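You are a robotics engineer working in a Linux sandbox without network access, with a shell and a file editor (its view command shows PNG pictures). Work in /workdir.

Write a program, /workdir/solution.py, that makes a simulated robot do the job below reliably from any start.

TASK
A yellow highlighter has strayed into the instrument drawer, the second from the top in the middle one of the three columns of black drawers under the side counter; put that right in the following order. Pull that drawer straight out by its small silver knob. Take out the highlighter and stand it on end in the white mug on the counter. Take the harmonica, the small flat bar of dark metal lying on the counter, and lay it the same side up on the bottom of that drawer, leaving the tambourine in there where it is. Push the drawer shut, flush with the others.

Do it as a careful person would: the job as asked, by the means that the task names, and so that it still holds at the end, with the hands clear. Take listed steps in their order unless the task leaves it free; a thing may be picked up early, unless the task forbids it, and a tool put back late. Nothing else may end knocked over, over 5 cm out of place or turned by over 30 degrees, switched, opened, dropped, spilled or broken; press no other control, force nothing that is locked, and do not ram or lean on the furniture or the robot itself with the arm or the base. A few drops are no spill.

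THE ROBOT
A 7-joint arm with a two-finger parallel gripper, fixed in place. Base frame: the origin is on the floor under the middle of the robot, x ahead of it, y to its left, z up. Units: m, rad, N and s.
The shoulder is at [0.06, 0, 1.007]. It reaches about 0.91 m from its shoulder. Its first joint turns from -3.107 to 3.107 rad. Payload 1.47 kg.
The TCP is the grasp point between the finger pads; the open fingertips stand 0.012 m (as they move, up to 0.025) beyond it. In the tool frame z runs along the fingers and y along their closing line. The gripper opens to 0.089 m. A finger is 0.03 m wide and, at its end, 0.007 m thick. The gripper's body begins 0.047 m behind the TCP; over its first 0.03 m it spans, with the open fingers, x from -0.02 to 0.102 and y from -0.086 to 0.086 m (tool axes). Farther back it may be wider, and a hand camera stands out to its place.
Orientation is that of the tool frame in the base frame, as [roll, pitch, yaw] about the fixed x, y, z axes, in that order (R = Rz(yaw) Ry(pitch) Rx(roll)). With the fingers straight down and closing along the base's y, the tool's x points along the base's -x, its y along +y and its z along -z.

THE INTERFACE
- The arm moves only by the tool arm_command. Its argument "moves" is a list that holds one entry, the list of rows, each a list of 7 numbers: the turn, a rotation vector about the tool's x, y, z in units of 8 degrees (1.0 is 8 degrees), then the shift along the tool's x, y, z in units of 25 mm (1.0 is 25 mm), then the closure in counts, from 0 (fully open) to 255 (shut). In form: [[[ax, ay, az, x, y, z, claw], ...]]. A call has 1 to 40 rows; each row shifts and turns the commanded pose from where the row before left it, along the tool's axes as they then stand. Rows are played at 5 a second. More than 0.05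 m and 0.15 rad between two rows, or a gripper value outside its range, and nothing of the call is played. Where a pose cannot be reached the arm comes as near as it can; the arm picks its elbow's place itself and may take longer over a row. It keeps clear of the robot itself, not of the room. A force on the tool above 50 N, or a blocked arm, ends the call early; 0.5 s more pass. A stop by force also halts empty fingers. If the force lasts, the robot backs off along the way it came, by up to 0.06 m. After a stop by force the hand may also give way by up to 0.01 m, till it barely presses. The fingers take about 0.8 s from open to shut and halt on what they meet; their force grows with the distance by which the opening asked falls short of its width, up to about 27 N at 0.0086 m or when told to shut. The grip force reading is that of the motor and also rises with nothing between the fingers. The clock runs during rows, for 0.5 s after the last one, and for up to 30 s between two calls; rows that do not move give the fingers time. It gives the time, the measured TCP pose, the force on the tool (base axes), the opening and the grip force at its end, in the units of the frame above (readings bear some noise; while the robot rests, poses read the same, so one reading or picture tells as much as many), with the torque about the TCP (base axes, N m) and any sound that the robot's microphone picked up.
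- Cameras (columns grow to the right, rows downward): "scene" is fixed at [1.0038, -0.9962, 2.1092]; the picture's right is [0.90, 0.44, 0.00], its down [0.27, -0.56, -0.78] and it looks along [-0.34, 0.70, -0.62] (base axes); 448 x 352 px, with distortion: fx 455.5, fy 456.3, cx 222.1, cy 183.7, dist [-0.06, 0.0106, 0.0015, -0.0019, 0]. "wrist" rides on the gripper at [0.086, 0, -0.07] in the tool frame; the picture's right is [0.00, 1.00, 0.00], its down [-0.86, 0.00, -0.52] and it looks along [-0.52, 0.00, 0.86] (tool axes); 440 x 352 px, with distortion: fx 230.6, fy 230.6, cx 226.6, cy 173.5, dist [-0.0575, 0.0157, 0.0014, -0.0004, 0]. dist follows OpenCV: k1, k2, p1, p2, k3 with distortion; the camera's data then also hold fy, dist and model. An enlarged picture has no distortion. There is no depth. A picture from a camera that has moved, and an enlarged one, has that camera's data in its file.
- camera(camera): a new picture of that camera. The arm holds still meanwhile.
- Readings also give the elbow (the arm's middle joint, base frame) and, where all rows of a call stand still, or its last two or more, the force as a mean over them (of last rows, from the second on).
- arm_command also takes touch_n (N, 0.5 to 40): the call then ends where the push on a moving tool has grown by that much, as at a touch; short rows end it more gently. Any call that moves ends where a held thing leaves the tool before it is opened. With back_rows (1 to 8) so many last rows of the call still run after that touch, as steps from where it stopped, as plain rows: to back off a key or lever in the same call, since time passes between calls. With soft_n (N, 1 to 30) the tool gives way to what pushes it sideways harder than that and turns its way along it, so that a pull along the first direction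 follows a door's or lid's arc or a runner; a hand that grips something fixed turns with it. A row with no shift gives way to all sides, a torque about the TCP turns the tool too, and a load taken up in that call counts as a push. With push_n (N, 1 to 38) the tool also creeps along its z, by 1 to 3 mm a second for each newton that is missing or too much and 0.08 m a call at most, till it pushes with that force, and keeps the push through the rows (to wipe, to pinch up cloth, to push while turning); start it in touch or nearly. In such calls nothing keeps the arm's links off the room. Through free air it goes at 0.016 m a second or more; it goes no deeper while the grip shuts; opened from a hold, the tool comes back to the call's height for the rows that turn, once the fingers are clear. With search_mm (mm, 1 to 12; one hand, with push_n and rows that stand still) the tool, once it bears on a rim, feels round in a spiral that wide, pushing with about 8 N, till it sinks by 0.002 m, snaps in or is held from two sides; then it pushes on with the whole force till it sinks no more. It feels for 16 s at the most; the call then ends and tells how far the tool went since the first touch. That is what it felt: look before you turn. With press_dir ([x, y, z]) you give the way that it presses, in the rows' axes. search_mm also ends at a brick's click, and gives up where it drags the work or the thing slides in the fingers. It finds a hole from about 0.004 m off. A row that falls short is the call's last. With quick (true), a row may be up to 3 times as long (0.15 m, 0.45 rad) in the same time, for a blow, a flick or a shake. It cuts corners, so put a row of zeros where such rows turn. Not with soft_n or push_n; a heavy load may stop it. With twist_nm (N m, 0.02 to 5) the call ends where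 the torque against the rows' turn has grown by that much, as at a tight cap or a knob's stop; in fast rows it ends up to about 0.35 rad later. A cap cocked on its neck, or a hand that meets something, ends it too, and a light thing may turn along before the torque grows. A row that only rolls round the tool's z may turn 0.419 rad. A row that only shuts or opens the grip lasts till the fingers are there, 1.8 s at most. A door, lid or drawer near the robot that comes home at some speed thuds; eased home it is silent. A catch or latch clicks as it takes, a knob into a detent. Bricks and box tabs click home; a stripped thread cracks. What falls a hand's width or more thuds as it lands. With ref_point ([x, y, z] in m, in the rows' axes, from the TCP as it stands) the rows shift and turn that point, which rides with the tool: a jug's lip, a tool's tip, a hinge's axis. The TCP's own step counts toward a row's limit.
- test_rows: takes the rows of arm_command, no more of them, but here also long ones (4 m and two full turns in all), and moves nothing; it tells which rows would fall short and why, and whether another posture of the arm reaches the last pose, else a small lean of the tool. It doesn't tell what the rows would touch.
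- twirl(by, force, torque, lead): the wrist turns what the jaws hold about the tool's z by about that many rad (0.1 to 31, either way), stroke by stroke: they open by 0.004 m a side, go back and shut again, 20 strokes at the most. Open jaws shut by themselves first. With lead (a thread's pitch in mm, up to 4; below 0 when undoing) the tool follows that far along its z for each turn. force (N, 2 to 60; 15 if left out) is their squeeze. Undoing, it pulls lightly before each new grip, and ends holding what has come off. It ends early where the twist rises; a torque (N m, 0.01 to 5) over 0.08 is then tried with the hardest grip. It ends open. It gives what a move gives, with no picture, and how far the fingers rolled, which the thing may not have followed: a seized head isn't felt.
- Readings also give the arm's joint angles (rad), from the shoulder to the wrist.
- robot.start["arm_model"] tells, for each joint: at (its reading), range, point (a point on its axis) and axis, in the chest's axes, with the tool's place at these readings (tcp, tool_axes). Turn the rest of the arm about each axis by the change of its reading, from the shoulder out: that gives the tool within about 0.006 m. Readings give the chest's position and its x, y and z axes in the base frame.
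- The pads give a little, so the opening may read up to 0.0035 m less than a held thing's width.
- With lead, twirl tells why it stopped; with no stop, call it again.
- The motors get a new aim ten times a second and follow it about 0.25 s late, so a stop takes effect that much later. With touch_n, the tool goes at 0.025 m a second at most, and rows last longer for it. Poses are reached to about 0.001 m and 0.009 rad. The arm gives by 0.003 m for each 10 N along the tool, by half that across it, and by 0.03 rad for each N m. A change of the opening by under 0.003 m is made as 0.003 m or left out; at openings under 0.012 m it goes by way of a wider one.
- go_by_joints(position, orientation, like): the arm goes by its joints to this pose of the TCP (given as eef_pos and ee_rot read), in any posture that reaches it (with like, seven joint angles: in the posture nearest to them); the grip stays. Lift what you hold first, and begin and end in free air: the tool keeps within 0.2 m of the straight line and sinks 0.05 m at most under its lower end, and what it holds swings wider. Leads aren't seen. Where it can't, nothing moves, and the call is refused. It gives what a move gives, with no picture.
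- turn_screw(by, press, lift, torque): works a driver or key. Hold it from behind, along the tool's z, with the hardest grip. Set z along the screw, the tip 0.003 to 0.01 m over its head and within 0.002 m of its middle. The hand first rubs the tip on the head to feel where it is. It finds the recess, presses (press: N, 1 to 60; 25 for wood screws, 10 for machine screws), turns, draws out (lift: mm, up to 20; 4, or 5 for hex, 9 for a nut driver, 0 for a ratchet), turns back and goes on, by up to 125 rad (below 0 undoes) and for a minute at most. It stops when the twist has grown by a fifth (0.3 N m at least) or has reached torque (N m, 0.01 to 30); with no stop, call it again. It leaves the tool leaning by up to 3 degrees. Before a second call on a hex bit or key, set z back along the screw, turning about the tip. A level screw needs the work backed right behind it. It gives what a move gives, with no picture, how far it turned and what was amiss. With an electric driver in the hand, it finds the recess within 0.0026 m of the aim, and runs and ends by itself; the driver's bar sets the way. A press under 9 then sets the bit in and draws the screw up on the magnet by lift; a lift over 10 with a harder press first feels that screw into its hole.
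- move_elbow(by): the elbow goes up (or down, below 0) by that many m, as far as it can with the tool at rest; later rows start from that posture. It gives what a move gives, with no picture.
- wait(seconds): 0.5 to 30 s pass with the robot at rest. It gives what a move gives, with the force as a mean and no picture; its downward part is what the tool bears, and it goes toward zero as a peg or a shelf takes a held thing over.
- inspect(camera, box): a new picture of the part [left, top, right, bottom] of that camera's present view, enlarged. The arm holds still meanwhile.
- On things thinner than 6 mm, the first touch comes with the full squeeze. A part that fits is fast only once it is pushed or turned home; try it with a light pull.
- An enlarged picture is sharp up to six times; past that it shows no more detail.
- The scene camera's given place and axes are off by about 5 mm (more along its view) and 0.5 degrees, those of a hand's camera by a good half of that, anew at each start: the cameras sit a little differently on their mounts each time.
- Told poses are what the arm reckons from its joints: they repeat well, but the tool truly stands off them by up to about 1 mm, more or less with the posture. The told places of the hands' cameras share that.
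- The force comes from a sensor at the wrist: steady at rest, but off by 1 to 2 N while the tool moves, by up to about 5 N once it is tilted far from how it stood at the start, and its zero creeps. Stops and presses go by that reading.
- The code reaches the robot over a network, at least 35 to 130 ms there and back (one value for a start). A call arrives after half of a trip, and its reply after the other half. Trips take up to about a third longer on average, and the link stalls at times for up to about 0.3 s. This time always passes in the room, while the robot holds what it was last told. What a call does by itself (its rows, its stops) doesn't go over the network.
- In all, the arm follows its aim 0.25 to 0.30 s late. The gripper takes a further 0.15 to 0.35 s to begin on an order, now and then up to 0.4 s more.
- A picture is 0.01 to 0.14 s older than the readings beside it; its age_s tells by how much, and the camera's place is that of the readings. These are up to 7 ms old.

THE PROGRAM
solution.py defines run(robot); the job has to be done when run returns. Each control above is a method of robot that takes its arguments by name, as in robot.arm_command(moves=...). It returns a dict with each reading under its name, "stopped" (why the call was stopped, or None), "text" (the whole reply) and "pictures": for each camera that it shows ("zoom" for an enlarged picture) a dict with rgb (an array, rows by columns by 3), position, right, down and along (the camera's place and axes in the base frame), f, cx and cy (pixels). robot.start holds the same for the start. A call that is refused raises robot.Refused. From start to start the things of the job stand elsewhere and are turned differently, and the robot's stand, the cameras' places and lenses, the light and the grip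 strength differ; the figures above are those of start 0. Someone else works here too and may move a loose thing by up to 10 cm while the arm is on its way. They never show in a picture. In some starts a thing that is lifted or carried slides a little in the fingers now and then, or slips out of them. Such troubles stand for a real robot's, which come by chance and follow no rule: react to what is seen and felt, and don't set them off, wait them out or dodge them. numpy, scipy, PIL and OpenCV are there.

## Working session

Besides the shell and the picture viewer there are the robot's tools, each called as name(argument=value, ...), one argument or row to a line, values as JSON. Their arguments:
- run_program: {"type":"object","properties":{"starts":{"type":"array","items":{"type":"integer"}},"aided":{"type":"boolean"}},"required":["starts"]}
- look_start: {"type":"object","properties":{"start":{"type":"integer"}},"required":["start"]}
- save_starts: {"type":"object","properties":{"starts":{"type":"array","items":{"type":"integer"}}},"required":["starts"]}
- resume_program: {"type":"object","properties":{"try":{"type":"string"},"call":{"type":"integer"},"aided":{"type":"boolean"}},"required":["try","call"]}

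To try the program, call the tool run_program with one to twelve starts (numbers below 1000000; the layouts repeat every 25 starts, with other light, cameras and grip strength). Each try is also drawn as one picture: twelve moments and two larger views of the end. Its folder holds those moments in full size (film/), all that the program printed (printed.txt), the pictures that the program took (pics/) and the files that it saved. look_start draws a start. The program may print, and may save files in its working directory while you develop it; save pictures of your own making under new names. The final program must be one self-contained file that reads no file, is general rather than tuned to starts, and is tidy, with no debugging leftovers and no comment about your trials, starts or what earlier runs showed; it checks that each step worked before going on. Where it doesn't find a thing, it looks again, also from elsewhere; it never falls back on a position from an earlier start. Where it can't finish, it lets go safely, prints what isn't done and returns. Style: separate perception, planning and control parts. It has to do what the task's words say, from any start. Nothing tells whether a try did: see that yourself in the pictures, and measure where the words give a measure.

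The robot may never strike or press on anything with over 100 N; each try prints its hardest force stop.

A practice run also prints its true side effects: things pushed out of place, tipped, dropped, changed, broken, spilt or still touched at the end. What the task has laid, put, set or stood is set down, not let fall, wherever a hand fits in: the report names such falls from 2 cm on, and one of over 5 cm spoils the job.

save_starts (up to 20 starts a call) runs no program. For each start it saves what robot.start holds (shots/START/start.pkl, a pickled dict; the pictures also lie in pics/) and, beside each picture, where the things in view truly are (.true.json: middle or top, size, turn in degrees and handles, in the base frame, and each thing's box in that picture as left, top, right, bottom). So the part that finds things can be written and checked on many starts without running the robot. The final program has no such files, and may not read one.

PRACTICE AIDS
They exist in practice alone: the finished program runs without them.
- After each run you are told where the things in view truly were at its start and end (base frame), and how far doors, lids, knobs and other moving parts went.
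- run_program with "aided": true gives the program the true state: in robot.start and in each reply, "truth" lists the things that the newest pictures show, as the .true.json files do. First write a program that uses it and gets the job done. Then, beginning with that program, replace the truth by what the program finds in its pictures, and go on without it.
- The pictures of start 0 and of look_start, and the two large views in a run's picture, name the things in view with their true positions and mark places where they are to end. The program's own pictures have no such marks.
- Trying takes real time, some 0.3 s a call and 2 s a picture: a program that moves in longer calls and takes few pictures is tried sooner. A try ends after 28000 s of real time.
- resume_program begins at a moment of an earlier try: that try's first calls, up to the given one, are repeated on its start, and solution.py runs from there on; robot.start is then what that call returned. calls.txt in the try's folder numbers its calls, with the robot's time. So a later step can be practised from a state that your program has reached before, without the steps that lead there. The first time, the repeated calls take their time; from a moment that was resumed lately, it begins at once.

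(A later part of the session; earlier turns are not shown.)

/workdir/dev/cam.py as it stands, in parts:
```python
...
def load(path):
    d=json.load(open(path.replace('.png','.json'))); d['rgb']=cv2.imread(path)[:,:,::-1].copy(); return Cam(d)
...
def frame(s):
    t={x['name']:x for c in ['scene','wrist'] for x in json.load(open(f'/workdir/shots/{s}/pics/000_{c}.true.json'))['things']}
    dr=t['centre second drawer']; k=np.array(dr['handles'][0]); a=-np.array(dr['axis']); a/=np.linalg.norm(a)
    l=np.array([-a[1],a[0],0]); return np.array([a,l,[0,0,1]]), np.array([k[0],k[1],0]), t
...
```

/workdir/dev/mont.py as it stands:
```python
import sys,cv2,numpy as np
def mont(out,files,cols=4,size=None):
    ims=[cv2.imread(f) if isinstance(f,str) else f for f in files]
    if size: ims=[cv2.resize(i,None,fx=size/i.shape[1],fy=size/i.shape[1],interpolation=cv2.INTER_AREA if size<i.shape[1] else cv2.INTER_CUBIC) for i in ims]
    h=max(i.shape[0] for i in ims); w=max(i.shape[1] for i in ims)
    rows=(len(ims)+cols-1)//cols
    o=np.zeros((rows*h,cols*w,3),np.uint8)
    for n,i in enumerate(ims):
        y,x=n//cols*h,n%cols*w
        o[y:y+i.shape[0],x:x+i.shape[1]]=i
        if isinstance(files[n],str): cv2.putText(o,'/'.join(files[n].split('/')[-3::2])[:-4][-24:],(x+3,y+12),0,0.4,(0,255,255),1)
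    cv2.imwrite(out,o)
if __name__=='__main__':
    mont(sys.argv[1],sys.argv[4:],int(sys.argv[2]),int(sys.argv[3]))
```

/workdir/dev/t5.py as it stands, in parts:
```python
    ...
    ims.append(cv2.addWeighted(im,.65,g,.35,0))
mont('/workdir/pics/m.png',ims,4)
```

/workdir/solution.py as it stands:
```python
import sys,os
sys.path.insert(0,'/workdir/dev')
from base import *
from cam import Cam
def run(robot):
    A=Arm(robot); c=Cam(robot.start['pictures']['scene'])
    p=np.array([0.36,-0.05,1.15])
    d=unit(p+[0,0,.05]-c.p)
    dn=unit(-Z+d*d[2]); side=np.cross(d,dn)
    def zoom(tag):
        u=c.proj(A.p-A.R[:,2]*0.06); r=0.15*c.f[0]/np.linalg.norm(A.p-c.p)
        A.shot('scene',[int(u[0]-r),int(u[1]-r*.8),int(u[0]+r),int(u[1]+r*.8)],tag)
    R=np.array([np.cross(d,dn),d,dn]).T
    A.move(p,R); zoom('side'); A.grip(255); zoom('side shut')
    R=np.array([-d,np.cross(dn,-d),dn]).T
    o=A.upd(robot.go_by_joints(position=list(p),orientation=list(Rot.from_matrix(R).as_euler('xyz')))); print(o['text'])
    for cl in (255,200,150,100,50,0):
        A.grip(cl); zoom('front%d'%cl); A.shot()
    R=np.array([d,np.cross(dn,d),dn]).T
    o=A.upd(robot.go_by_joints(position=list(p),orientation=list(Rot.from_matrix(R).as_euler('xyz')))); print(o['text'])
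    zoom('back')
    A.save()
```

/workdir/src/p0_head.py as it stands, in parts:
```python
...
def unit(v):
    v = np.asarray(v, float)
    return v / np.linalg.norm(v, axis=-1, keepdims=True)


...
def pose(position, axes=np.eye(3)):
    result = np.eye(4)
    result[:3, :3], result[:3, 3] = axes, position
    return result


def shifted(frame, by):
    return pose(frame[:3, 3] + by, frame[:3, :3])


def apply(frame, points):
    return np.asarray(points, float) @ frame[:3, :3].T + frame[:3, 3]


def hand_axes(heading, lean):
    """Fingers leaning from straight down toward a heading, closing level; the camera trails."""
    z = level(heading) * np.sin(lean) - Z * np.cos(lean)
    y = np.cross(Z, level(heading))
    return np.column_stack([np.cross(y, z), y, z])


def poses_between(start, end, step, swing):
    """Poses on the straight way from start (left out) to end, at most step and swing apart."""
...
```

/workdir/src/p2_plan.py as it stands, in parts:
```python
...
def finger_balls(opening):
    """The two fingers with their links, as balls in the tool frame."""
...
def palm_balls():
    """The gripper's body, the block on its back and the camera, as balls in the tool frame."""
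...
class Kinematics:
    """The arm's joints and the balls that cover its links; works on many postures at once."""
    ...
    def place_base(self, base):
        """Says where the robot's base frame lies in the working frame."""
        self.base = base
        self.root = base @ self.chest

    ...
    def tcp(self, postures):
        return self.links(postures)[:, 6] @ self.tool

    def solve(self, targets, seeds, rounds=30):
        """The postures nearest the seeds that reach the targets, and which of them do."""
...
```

```bash
cd /workdir/src; cat >> p2_plan.py <<'EOF'
class Solids:
    """A set of upright boxes, rods and upright rings that tells how far points are from it."""

    def __init__(self, boxes=(), rods=(), rings=()):
        self.boxes, self.rods, self.rings = list(boxes), list(rods), list(rings)

    def __add__(self, other):
        return Solids(self.boxes + other.boxes, self.rods + other.rods, self.rings + other.rings)

    @staticmethod
    def box(xs, ys, zs):
        spans = np.array([xs, ys, zs], float)
        return Solids(boxes=[(spans.mean(1), np.ptp(spans, axis=1) / 2, 0.0)])

    @staticmethod
    def turned_box(centre, size, yaw):
        return Solids(boxes=[(np.asarray(centre, float), np.asarray(size) / 2, yaw)])

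    @staticmethod
    def rod(radius, *points):
        points = np.array(points, float)
        return Solids(rods=[(a, b, radius) for a, b in zip(points, points[1:])])

    @staticmethod
    def ring(centre, radii, zs):
        middle = np.array([centre[0], centre[1], np.mean(zs)])
        return Solids(rings=[(middle, np.mean(radii), np.ptp(radii) / 2, np.ptp(zs) / 2)])

    def distance(self, points):
        x, y, z = np.moveaxis(np.asarray(points, np.float32), -1, 0).copy()
        nearest = np.full(x.shape, np.inf, np.float32)

        def meet(*overs):
            outside = np.sqrt(sum(np.maximum(over, 0) ** 2 for over in overs))
            np.minimum(nearest, outside + np.minimum(np.maximum.reduce(overs), 0), out=nearest)

        for centre, half, yaw in self.boxes:
            (cx, cy, cz), (hx, hy, hz) = centre.tolist(), half.tolist()
            u, v = x - cx, y - cy
            if yaw:
                cos, sin = float(np.cos(yaw)), float(np.sin(yaw))
                u, v = cos * u + sin * v, cos * v - sin * u
            meet(np.abs(u) - hx, np.abs(v) - hy, np.abs(z - cz) - hz)
        for centre, radius, half_wall, half_height in self.rings:
            cx, cy, cz = centre.tolist()
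            meet(np.abs(np.hypot(x - cx, y - cy) - float(radius)) - float(half_wall),
                 np.abs(z - cz) - float(half_height))
        for start, end, radius in self.rods:
            (ax, ay, az), (dx, dy, dz) = start.tolist(), (end - start).tolist()
            u, v, w = x - ax, y - ay, z - az
            t = np.clip((u * dx + v * dy + w * dz) / (dx * dx + dy * dy + dz * dz), 0, 1)
            gap = np.sqrt((u - t * dx) ** 2 + (v - t * dy) ** 2 + (w - t * dz) ** 2) - float(radius)
            np.minimum(nearest, gap, out=nearest)
        return nearest


def stand_solids():
    """The robot's plate, column and camera mast, in the base frame."""
    return (Solids.box((-0.15, 0.17), (-0.145, 0.215), (0.685, 0.74))
            + Solids.rod(0.1, (0, 0, 0), (0, 0, 0.62))
            + Solids.rod(0.032, (-0.095, 0.16, 0.74), (-0.09, 0.18, 1.45))
            + Solids.rod(0.085, (-0.06, 0.17, 1.5), (-0.05, 0.19, 1.52)))


def furniture_solids():
    """The cabinet, the walls and what stands and hangs by the counter's free stretch."""
    boom_foot, boom_top, boom_knee = (0.315, 0.549, 0.9), (0.226, 0.441, 1.508), (0.011, 0.09, 1.213)
    solids = (Solids.box((FRONT_X, 1), (-1.5, 0.6), (0, COUNTER_Z))
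              + Solids.box((COUNTER_X[0], 1), (-1.5, 1), (COUNTER_Z - 0.036, COUNTER_Z))
              + Solids.box((COUNTER_X[1], 1), (-2, 2), (0, 3))
              + Solids.box((-2, 2), (0.81, 2), (0, 3))
              + Solids.box((0.0, 0.155), (-0.12, 0.035), (COUNTER_Z, 1.04))  # water jug
              + Solids.ring((0.076, -0.035), (0, 0.07), (1.04, 1.145))
              + Solids.box((-0.01, 0.4), (-0.7, -0.13), (COUNTER_Z, 1.02))  # mixer
              + Solids.box((0.21, 0.4), (-0.15, 0.06), (COUNTER_Z, 1.25))  # lamp
              + Solids.box((0.07, 0.3), (0.58, 0.8), (COUNTER_Z, 0.95))  # headphones
              + Solids.box((0.26, 0.38), (0.49, 0.61), (COUNTER_Z, 0.9))
              + Solids.rod(0.02, boom_foot, boom_top, boom_knee)
              + Solids.rod(0.028, boom_knee, (-0.03, -0.14, 1.285))
              + Solids.rod(0.018, boom_knee, (-0.025, -0.055, 1.2), (-0.11, -0.26, 1.24))
              + Solids.rod(0.075, (-0.035, -0.19, 1.2), (-0.04, -0.22, 1.38)))  # microphone
    for y, z in itertools.product((-COLUMN_PITCH, 0, COLUMN_PITCH), KNOB_HEIGHTS[:3]):
        if (y, z) != (0, KNOB_Z):
            solids += Solids.rod(0.009, (0, y, z), (FRONT_X, y, z))
    return solids


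def drawer_solids(out):
    """The front, sides and bottom of the instrument drawer when it is out so far."""
    front, bottom = FRONT_X - out, DRAWER_FLOOR_Z - 0.017
    solids = (Solids.box((front, front + DRAWER_FRONT_THICKNESS), (-0.196, 0.196), (bottom, DRAWER_TOP_Z))
              + Solids.box((front, 0.3), (-0.19, 0.19), (bottom, DRAWER_FLOOR_Z)))
    for side in (-1, 1):
        solids += Solids.box((front, 0.3), (side * DRAWER_HALF_WIDTH, side * 0.19), (bottom, DRAWER_TOP_Z))
    return solids


def knob_solid(out):
    return Solids.rod(0.009, (-out, 0, KNOB_Z), (FRONT_X - out, 0, KNOB_Z))


@dataclass
class Setting:
    """What a move has to keep clear of, and the state of the hand while it is made."""
    room: Solids
    opening: float
    load: np.ndarray = None  # balls in the tool frame that cover a held thing


class Planner:
    """Chooses postures and routes that keep the whole arm off the room and off itself."""

    LINK_MARGIN, PALM_MARGIN = 0.012, 0.003
    SELF_MARGIN = 0.02
    LIMIT_MARGIN = 0.12

    def __init__(self, kinematics):
        self.kinematics = kinematics
        self.stand = stand_solids()
        self.trunk = Solids.rod(0.062, (0.06, 0, 0.76), (0.06, 0, 1.0))
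        self.palm = palm_balls()
        self.random = np.random.default_rng(0)

    def hand_balls(self, setting):
        palm = self.palm + (0, 0, 0, self.PALM_MARGIN)
        parts = [palm, finger_balls(setting.opening)]
        return np.vstack(parts if setting.load is None else parts + [setting.load])

    def hand_room(self, tools, setting):
        """The least gap between the hand and the room, for each pose of the tool."""
        balls = self.hand_balls(setting)
        tools = np.asarray(tools)
        centres = balls[:, :3] @ tools[:, :3, :3].transpose(0, 2, 1) + tools[:, None, :3, 3]
        return (setting.room.distance(centres) - balls[:, 3]).min(1)

    def arm_room(self, postures, setting):
        """The least gap, beyond the margins, of the links to the room and of the robot to itself."""
        arm = self.kinematics
        frames = arm.links(postures)
        carriers = frames[:, arm.ball_joints]
        links = np.einsum("nkab,kb->nka", carriers[..., :3, :3], arm.balls[:, :3]) + carriers[..., :3, 3]
        gap = (setting.room.distance(links) - arm.balls[:, 3]).min(1) - self.LINK_MARGIN

        hand = self.hand_balls(setting)
        hand = np.vstack([hand[:len(self.palm)], hand[len(self.palm)::4] + (0, 0, 0, 0.008)])
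        tools = frames[:, 6] @ arm.tool
        hand_centres = hand[:, :3] @ tools[:, :3, :3].transpose(0, 2, 1) + tools[:, None, :3, 3]
        centres = np.concatenate([links, hand_centres], 1)
        radii = np.concatenate([arm.balls[:, 3], hand[:, 3]])
        joints = np.concatenate([arm.ball_joints, np.full(len(hand), 6)])
        in_base = apply(np.linalg.inv(arm.base), centres)
        own = (self.stand.distance(in_base) - radii).min(1)
        own = np.minimum(own, (self.trunk.distance(in_base[:, joints > 2]) - radii[joints > 2]).min(1))
        for near, far, allowance in ((joints <= 2, joints >= 4, 0), (joints == 4, joints == 6, 0.015)):
            apart = np.linalg.norm(centres[:, near, None] - centres[:, None, far], axis=-1)
            own = np.minimum(own, (apart - radii[near, None] - radii[far]).min((1, 2)) + allowance)
        return np.minimum(gap, own - self.SELF_MARGIN)

    def room(self, postures, setting):
        return np.minimum(self.arm_room(postures, setting),
                          self.hand_room(self.kinematics.tcp(postures), setting))

    def seeds(self, target, count):
        """Postures with the elbow up, spread round the bearing of a target."""
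        place = apply(np.linalg.inv(self.kinematics.root), target[:3, 3])
        seeds = self.random.uniform((-1.6, -0.9, -1.6, 0.5, -3, -1, -3), (1.6, 1.5, 1.6, 2.4, 3, 2.4, 3),
                                    (count, 7))
        seeds[:, 0] += np.arctan2(place[1], place[0] - 0.06)
        return np.clip(seeds, self.kinematics.low, self.kinematics.high)

    def strain(self, postures):
        """How awkward postures are: near a joint's end, stretched out, or with the elbow down."""
        arm = self.kinematics
        spare = np.minimum(postures - arm.low, arm.high - postures)
        cost = (np.maximum(0, 1 - spare / 0.45) ** 2).sum(1)
        cost += 10.0 * (spare.min(1) < self.LIMIT_MARGIN)
        cost += np.maximum(0, 1 - (postures[:, 3] - 0.4) / 0.35) ** 2
        return cost + 0.15 * np.maximum(0, np.abs(postures[:, 2]) - 0.9) ** 2

    def follow(self, postures, chain, setting):
        """Plays straight moves through a chain of poses the way the arm does, from each posture.

        Gives the last postures, the least room of the arm on the way and the most strain.
        """
        postures = np.atleast_2d(postures)
        room, strain = self.arm_room(postures, setting), self.strain(postures)
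        for start, end in zip(chain, chain[1:]):
            for target in poses_between(start, end, 0.035, 0.14):
                moved, reached = self.kinematics.solve(target, postures, 8)
                smooth = reached & (np.abs(moved - postures).max(1) < 0.45)
                postures = moved
                room = np.minimum(room, np.where(smooth, self.arm_room(postures, setting), -1))
                strain = np.maximum(strain, self.strain(postures))
        return postures, room, strain

    def postures_for(self, chain, setting, near, count=60):
        """Postures to begin a chain of straight moves in, as (cost, posture), the best first."""
        seeds = np.vstack([near, self.seeds(chain[0], count)])
        postures, reached = self.kinematics.solve(chain[0], seeds)
        postures = postures[reached]
        if len(postures):
            postures = postures[(self.arm_room(postures, setting) > 0) & (self.strain(postures) < 10)]
        if not len(postures):
            return []
        _, room, strain = self.follow(postures, chain, setting)
        cost = (strain + 2 * np.maximum(0, 1 - room / 0.035) ** 2
                + 0.06 * np.linalg.norm(postures - near, axis=1))
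        return [(cost[i], postures[i]) for i in np.argsort(cost) if room[i] > 0 and strain[i] < 10]

    def route(self, start, goal, setting, margin=0.025):
        """Postures from start (left out) to goal, with clear joint moves between them, or None."""
        ends = np.array([start, goal])
        end_rooms = np.minimum(self.room(ends, setting), margin) - 0.002

        def clear(a, b):
            postures = np.linspace(a, b, 2 + int(np.abs(b - a).max() / 0.035))
            away = np.abs(postures[:, None] - ends).max(2)
            needed = np.minimum(margin, (end_rooms + 0.04 * away).min(1))
            return all((self.room(postures[part], setting) >= needed[part]).all()
                       for part in (slice(None, None, 6), slice(None)))

        path = [start, goal] if clear(start, goal) else self.search(start, goal, clear)
        if path is None:
            return None
        for _ in range(40 if len(path) > 2 else 0):
            first, last = np.sort(self.random.uniform(0, len(path) - 1, 2))
            i, j = int(first), int(last)
            a = path[i] + (first - i) * (path[i + 1] - path[i])
            b = path[j] + (last - j) * (path[j + 1] - path[j])
            if i < j and clear(a, b):
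                path = path[:i + 1] + [a, b] + path[j + 1:]
        waypoints, i = [], 0
        while i < len(path) - 1:
            i = next(j for j in range(len(path) - 1, i, -1) if j == i + 1 or clear(path[i], path[j]))
            waypoints.append(path[i])
        return waypoints

    def search(self, start, goal, clear):
        """Grows a tree of clear joint moves from either end until the two meet."""
        arm = self.kinematics
        trees = [[[start]], [[goal]]]
        for attempt in range(400):
            grown, other = trees[attempt % 2], trees[1 - attempt % 2]
            spread = 0.35 + attempt / 250
            aim = start + self.random.uniform() * (goal - start) + self.random.normal(0, spread, 7)
            aim = np.clip(aim, arm.low + self.LIMIT_MARGIN, arm.high - self.LIMIT_MARGIN)
            branch = min(grown, key=lambda path: np.linalg.norm(path[-1] - aim))
            tip = branch[-1] + (aim - branch[-1]) * min(1, 0.7 / np.linalg.norm(aim - branch[-1]))
            if not clear(branch[-1], tip):
                continue
            grown.append(branch + [tip])
            mate = min(other, key=lambda path: np.linalg.norm(path[-1] - tip))
            if clear(tip, mate[-1]):
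                path = grown[-1] + mate[::-1]
                return path[::-1] if attempt % 2 else path
        return None


EOF
cat > p3_control.py <<'EOF'
# ======================================================================================
# Control
# ======================================================================================

class Arm:
    """Moves the arm and reads its senses, all in the cabinet frame."""

    TURN_UNIT, SHIFT_UNIT, ROWS_PER_CALL = np.radians(8), 0.025, 40

    def __init__(self, robot):
        self.robot = robot
        self.kinematics = Kinematics(robot.start)
        self.reading = robot.start
        self.claw = 0

    @property
    def base(self):
        return self.kinematics.base

    @property
    def tool(self):
        axes = Rotation.from_euler("xyz", self.reading["ee_rot"]).as_matrix()
        return self.base @ pose(self.reading["eef_pos"], axes)

    @property
    def posture(self):
        return np.array(self.reading["joint angles"])

    @property
    def force(self):
        return self.base[:3, :3] @ self.reading["force"]

    @property
    def opening(self):
        return self.reading["width"]

    def note(self, reading):
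        self.reading = reading
        trace(self, reading)  #DEV
        return reading["stopped"]

    def play(self, rows, **options):
        for first in range(0, len(rows), self.ROWS_PER_CALL):
            part = [[float(value) for value in row] for row in rows[first:first + self.ROWS_PER_CALL]]
            stopped = self.note(self.robot.arm_command(moves=[part], **options))
            if stopped:
                return stopped
        return None

    def glide(self, *targets, step=0.025, swing=0.1, **options):
        """Moves the tool straight through the targets; tells why it stopped early, if it did."""
        rows, here = [], self.tool
        for target in targets:
            for there in poses_between(here, target, step, swing):
                change = np.linalg.inv(here) @ there
                rotation = Rotation.from_matrix(change[:3, :3]).as_rotvec()
                rows.append([*rotation / self.TURN_UNIT, *change[:3, 3] / self.SHIFT_UNIT, self.claw])
                here = there
        return self.play(rows, **options)

    def set_opening(self, opening):
        self.claw = int(round(255 * np.clip(1 - opening / FULL_OPENING, 0, 1)))
        self.play([[0, 0, 0, 0, 0, 0, self.claw]])

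    def swing_to(self, posture):
        """Goes to a posture by the joints, in legs short enough to be taken as they are."""
        start = self.posture
        legs = 1
        while self.bow(start, posture, legs) > 0.03:
            legs += 1
        for goal in np.linspace(start, posture, legs + 1)[1:]:
            target = np.linalg.inv(self.base) @ self.kinematics.tcp(goal)[0]
            stopped = self.note(self.robot.go_by_joints(
                position=target[:3, 3].tolist(), like=goal.tolist(),
                orientation=Rotation.from_matrix(target[:3, :3]).as_euler("xyz").tolist()))
            log("   joint miss", np.round(self.posture - goal, 3))  #DEV
            if stopped:
                return stopped
        return None

    def bow(self, start, end, legs):
        """How far the tool strays from the chords when a joint move is cut into so many legs."""
        places = self.kinematics.tcp(np.linspace(start, end, 2 * legs + 1))[:, :3, 3]
        return np.linalg.norm(places[1::2] - (places[:-1:2] + places[2::2]) / 2, axis=1).max()


EOF
cat > /workdir/dev/hooks.py <<'EOF'
import pickle, time, sys
np.set_printoptions(precision=4, suppress=True, linewidth=220)
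SHOTS = []
def log(*a): print(*a)
def trace(arm, o):
    T = arm.tool
    print('   t=%.1f' % o['clock'], 'p', T[:3, 3], 'z', T[:3, 2].round(2), 'F', arm.force.round(1), 'w', o['width'], o['grip_force'], 'q', np.round(o['joint angles'], 2), o['stopped'] or '', [l for l in o['text'].split('\n') if 'sound' in l or 'heard' in l] or '')
def things(o):
    return {x['name']: x for x in o.get('truth', [])}
def true_base(o):
    dr = things(o)['centre second drawer']; k = np.array(dr['handles'][0]); a = -unit(dr['axis']); k = k + a * dr['now']
    return np.linalg.inv(pose([k[0], k[1], 0], np.column_stack([a, np.cross(Z, a), Z])))
def keep(arm, o, tag):
    SHOTS.append(dict(tag=tag, pic=list(o['pictures'].values())[0], base=arm.base.copy(), tool=arm.tool, reading={k: v for k, v in arm.reading.items() if k not in ('pictures', 'truth')}, truth=o.get('truth')))
def dump():
    pickle.dump(SHOTS, open('shots.pkl', 'wb'))
EOF
cat > /workdir/dev/x1.py <<'EOF'
def run(robot):
    arm=Arm(robot); arm.kinematics.place_base(true_base(robot.start)); P=Planner(arm.kinematics)
    room=furniture_solids()+Solids.box((0,0.35),(0.05,0.5),(0.88,0.98))
    def goto(chain,S):
        t=time.process_time()
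        c=P.postures_for(chain,S,arm.posture); log('cands',len(c),[round(x[0],2) for x in c[:4]],time.process_time()-t)
        r=P.route(arm.posture,c[0][1],S); log('route',len(r),time.process_time()-t)
        for q in r: arm.swing_to(q)
    def shot(tag,box=None,cam='wrist'):
        keep(arm,robot.camera(camera=cam) if box is None else robot.inspect(camera=cam,box=box),tag)
    try:
        A=hand_axes(0,0.7); g=pose(np.array([-0.003,0,KNOB_Z])-A[:,2]*0.008,A)
        pre=shifted(g,-A[:,2]*0.07); end=shifted(g,-X*0.255); off=shifted(end,-A[:,2]*0.05)
        arm.set_opening(0.04)
        goto([pre,g,end,off],Setting(room,0.04)); shot('knob')
        arm.glide(g,step=0.015); arm.set_opening(0); shot('held')
        arm.glide(end,step=0.012)
        arm.glide(shifted(end,-X*0.012),step=0.003,touch_n=6)
        arm.set_opening(0.04)
        arm.glide(shifted(arm.tool,-A[:,2]*0.05),shifted(arm.tool,-A[:,2]*0.05+Z*0.1))
        arm.set_opening(0.09)
        S=Setting(room+drawer_solids(0.26),0.089)
        goto([pose([-0.2,0,0.8],hand_axes(0,0))],S); shot('in1')
        goto([pose([-0.13,0.03,0.76],hand_axes(-1.57,-0.35))],S); shot('in2')
    finally:
        dump()
EOF
cat > /workdir/dev/build.sh <<'EOF'
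#!/bin/bash
# usage: build.sh [experiment file]   |   build.sh final
cd /workdir
if [ "$1" = final ]; then cat src/p*.py | grep -v '#DEV' > solution.py
else cat src/p*.py dev/hooks.py $1 > solution.py; fi
python3 -m py_compile solution.py && rm -rf __pycache__
EOF
chmod +x /workdir/dev/build.sh; /workdir/dev/build.sh dev/x1.py
```

```text
(no output)
```

run_program(
  starts=[0],
  aided=true,
)

```text
start 0: the program ran to its end; ended at 37 s after 21 calls; force stops 0; side effects: none; picture: runs/006_start0/film.png
truly, at the start (base frame, m): centre second drawer middle [0.745, 0.363, 0.547], slid to 0.0 (shut 0.0, open 0.26); mug middle [0.407, 0.583, 0.927], turned 164.0 degrees; harmonica middle [0.586, 0.458, 0.89], turned 135.0 degrees; lid middle [0.727, 0.28, 1.137], turned -45.0 degrees; water jug middle [0.725, 0.282, 1.01], turned -45.0 degrees
truly, at the end (base frame, m): centre second drawer middle [0.561, 0.179, 0.547], slid to 0.26 (shut 0.0, open 0.26); highlighter middle [0.518, 0.264, 0.512], turned -45.0 degrees; mug middle [0.407, 0.583, 0.927], turned 164.0 degrees; harmonica middle [0.586, 0.458, 0.89], turned 135.0 degrees; centre second drawer top [0.6, 0.217, 0.504], turned -45.0 degrees; tambourine middle [0.665, 0.198, 0.528], turned -45.0 degrees; highlighter cap middle [0.552, 0.299, 0.511], turned -45.0 degrees; centre first drawer middle [0.746, 0.363, 0.725], slid to 0.0 (shut 0.0, open 0.26); water jug middle [0.725, 0.282, 1.01], turned -45.0 degrees; pick jar middle [0.872, 0.314, 0.905], turned -45.0 degrees; lid middle [0.872, 0.314, 0.927], turned -45.0 degrees; microphone cable middle [0.861, 0.232, 1.023]; aux channel fader middle [0.9, 0.041, 0.939], slid to -0.0 (shut 0.0, open 0.056)
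truly, parts that move: centre second drawer slides from 0 (shut) to 260 (open) mm: 0 at the start, 0 to 260 on the way, 260 at the end; microphone channel fader slides from 0 (shut) to 56 (open) mm: -0 at the start, -0 to -0 on the way, -0 at the end; guitar channel fader slides from 0 (shut) to 56 (open) mm: -0 at the start, -0 to -0 on the way, -0 at the end; microphone pan knob turns from 0 (shut) to 270 (open) degrees: 135 at the start, 135 to 135 on the way, 135 at the end; keys channel fader slides from 0 (shut) to 56 (open) mm: -0 at the start, -0 to -0 on the way, -0 at the end; microphone send knob turns from 0 (shut) to 270 (open) degrees: 135 at the start, 135 to 135 on the way, 135 at the end; guitar pan knob turns from 0 (shut) to 270 (open) degrees: 135 at the start, 135 to 135 on the way, 135 at the end; computer channel fader slides from 0 (shut) to 56 (open) mm: -0 at the start, -0 to -0 on the way, -0 at the end
0.72 -0.77  1.89  1.72  0.76 -0.14]  
   joint miss [-0.043 -0.025  0.055 -0.006 -0.028 -0.03  -0.004]
   t=10.4 p [-0.0537  0.0007  0.6352] z [ 0.65 -0.   -0.76] F [ 0.4 -0.4 -0.1] w 0.0395 0.1 q [ 0.72  0.94 -0.38  1.88  2.28  0.56  0.76]  
   joint miss [-0.036 -0.012  0.04  -0.003  0.004 -0.022 -0.03 ]
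   t=12.2 p [-0.0083 -0.0004  0.5823] z [ 0.65 -0.   -0.76] F [ 0.8 -0.4 -0.5] w 0.0395 0.0 q [ 0.7   1.17 -0.34  1.6   2.28  0.51  0.83]  
   t=13.7 p [-0.0083  0.0003  0.5824] z [ 0.65  0.   -0.76] F [ 0.3  0.6 -0.2] w 0.0157 27.3 q [ 0.7   1.17 -0.34  1.6   2.28  0.51  0.83]  
   t=18.9 p [-0.2629  0.0001  0.5822] z [ 0.64  0.   -0.77] F [ 3.3  1.1 -1.4] w 0.0157 26.8 q [ 0.6   0.94 -0.48  2.38  2.41  1.02  0.32]  
   t=20.7 p [-0.2681  0.0003  0.5824] z [ 0.65 -0.   -0.76] F [ 2.   1.4 -0.3] w 0.0157 27.1 q [ 0.6   0.94 -0.49  2.39  2.42  1.03  0.32] stopped in row 5: the force on the tool changed by as much as was asked; the commanded pose now lies on the row's line, as far along as the tool got 
   t=22.1 p [-0.2685 -0.0008  0.5836] z [ 0.64  0.   -0.77] F [ 0.4 -0.2 -0.3] w 0.0403 0.1 q [ 0.61  0.94 -0.49  2.39  2.41  1.02  0.33]  
   t=24.2 p [-0.3013  0.0004  0.7212] z [ 0.64 -0.   -0.77] F [ 0.4 -0.4 -0.3] w 0.0403 0.0 q [ 0.72  0.36 -0.73  2.68  2.07  0.77  0.44]  
   t=25.9 p [-0.3012 -0.0001  0.7211] z [ 0.64 -0.   -0.77] F [ 0.6 -0.3 -0.3] w 0.0885 0.0 q [ 0.72  0.36 -0.73  2.68  2.07  0.77  0.44]  
cands 26 [np.float64(0.18), np.float64(0.21), np.float64(0.21), np.float64(0.22)] 0.02604022099999992
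route 1 0.036385528999999917
   t=27.9 p [-0.2549  0.0329  0.7466] z [ 0.31  0.3  -0.9 ] F [ 0.2  0.2 -0.1] w 0.0885 0.1 q [ 0.82  0.32 -0.69  2.48  1.18  0.7   1.42]  
   joint miss [ 0.006 -0.001 -0.003  0.001 -0.001 -0.003  0.   ]
   t=29.8 p [-0.1996 -0.0001  0.7999] z [-0. -0. -1.] F [0.1 0.4 0.2] w 0.0885 0.0 q [ 0.92  0.29 -0.66  2.29  0.3   0.65  2.4 ]  
   joint miss [ 0.01   0.004 -0.009 -0.003  0.006  0.004 -0.003]
cands 31 [np.float64(0.31), np.float64(0.31), np.float64(0.31), np.float64(0.31)] 0.027523895999999937
route 1 0.048705336999999904
   t=33.3 p [-0.1957  0.0284  0.7206] z [-0.18  0.15 -0.97] F [0.1 0.1 0.4] w 0.0885 0.1 q [0.23 0.52 0.07 2.11 0.01 0.75 0.24]  
   joint miss [-0.002  0.002  0.003 -0.001  0.    -0.001 -0.005]
   t=36.6 p [-0.1298  0.0299  0.7604] z [-0.    0.34 -0.94] F [0.4 0.4 0.2] w 0.0885 0.0 q [-0.44  0.73  0.78  1.93 -0.25  0.86 -1.93]  
   joint miss [ 0.016 -0.01  -0.016 -0.003  0.017  0.001 -0.016]
```

```bash
cd /workdir; cat > dev/show.py <<'EOF'
import sys,pickle,glob,cv2,numpy as np
sys.path.insert(0,'/workdir/dev')
from mont import mont
# show.py cols size run:tag,tag ...
ims=[]
for a in sys.argv[3:]:
    r,tags=a.split(':')
    for d in sorted(glob.glob(f'/workdir/runs/{r}*/shots.pkl')):
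        for n,s in enumerate(pickle.load(open(d,'rb'))):
            if tags=='' or s['tag'] in tags.split(',') or str(n) in tags.split(','):
                im=s['pic']['rgb'][:,:,::-1].copy(); cv2.putText(im,f"{d.split('/')[-2]} {n} {s['tag']}",(3,12),0,.4,(0,255,255)); ims.append(im)
mont('/workdir/pics/m.png',ims,int(sys.argv[1]),int(sys.argv[2]))
EOF
python3 dev/show.py 2 660 006:; python3 -c "
import pickle
for s in pickle.load(open('runs/006_start0/shots.pkl','rb'))[-1:]:
    for t in s['truth']:
        if any(k in t['name'] for k in ('high','tamb','centre second')): print(t)
"; head -8 runs/006_start0/printed.txt
```

```text
{'name': 'centre second drawer', 'centre': [0.561, 0.179, 0.547], 'handles': [[0.457, 0.075, 0.576]], 'moves': 'slides', 'axis': [-0.71, -0.71, 0.0], 'now': 0.26, 'shut_open': [0.0, 0.26]}
{'name': 'highlighter', 'centre': [0.518, 0.264, 0.512], 'size': [0.016, 0.016, 0.107], 'yaw': -45.0, 'tilt': 90, 'foot_top_z': [0.501, 0.523]}
{'name': 'centre second drawer', 'top': [0.6, 0.217, 0.504], 'size': [0.34, 0.29], 'yaw': -45.0}
{'name': 'tambourine', 'centre': [0.665, 0.198, 0.528], 'size': [0.206, 0.205, 0.048], 'yaw': -45.0, 'tilt': 0, 'foot_top_z': [0.504, 0.552]}
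{'name': 'highlighter cap', 'centre': [0.552, 0.299, 0.511], 'size': [0.016, 0.018, 0.04], 'yaw': -45.0, 'tilt': 90, 'foot_top_z': [0.499, 0.523]}
   t=1.6 p [-0.2855  0.07    1.2156] z [-0. -0. -1.] F [0.  0.  0.1] w 0.0395 0.1 q [ 1.64 -0.6  -0.78  1.61 -0.44  1.95 -2.36]  
cands 25 [np.float64(0.3), np.float64(0.3), np.float64(0.3), np.float64(0.31)] 0.06406806099999995
route 4 0.407440032
   t=3.7 p [-0.18    0.1381  1.122 ] z [ 0.04  0.34 -0.94] F [0.4 0.4 0.4] w 0.0395 0.0 q [ 1.26 -0.18 -0.79  1.75  0.22  1.58 -1.66]  
   joint miss [-0.051  0.017  0.04  -0.009  0.011  0.012 -0.011]
   t=5.5 p [-0.1     0.0229  0.9844] z [ 0.39  0.42 -0.82] F [0.5 0.4 0.3] w 0.0395 0.0 q [ 0.93  0.2  -0.82  1.92  0.83  1.18 -0.92]  
   joint miss [-0.054 -0.014  0.061  0.001 -0.014 -0.01   0.009]
   t=7.2 p [-0.0926 -0.1721  0.9011] z [ 0.71 -0.05 -0.7 ] F [ 0.4  0.1 -0.8] w 0.0395 0.0 q [ 0.74  0.53 -0.84  1.92  1.57  0.79 -0.38]  
```

View /workdir/pics/m.png

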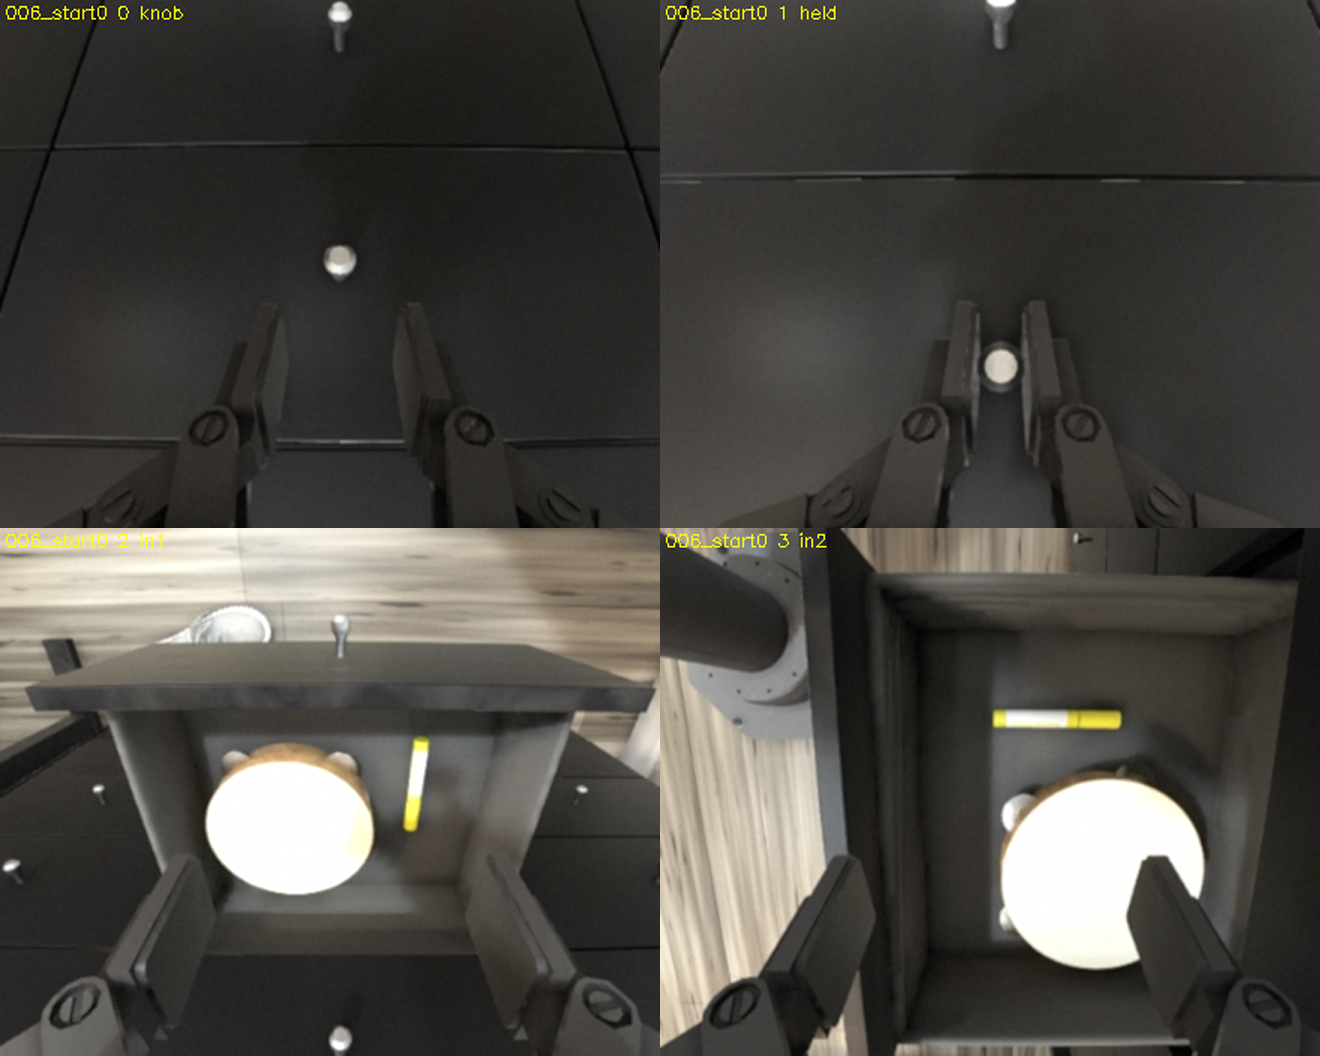

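```bash
cd /workdir; python3 - <<'EOF'
s=open('dev/hooks.py').read()
s=s.replace("def log(*a): print(*a)","LOG = open('log.txt', 'w', buffering=1)\ndef log(*a): print(*a, file=LOG)").replace("    print('   t=","    log('   t=")
open('dev/hooks.py','w').write(s)
EOF
dev/build.sh dev/x1.py
```

```text
(no output)
```

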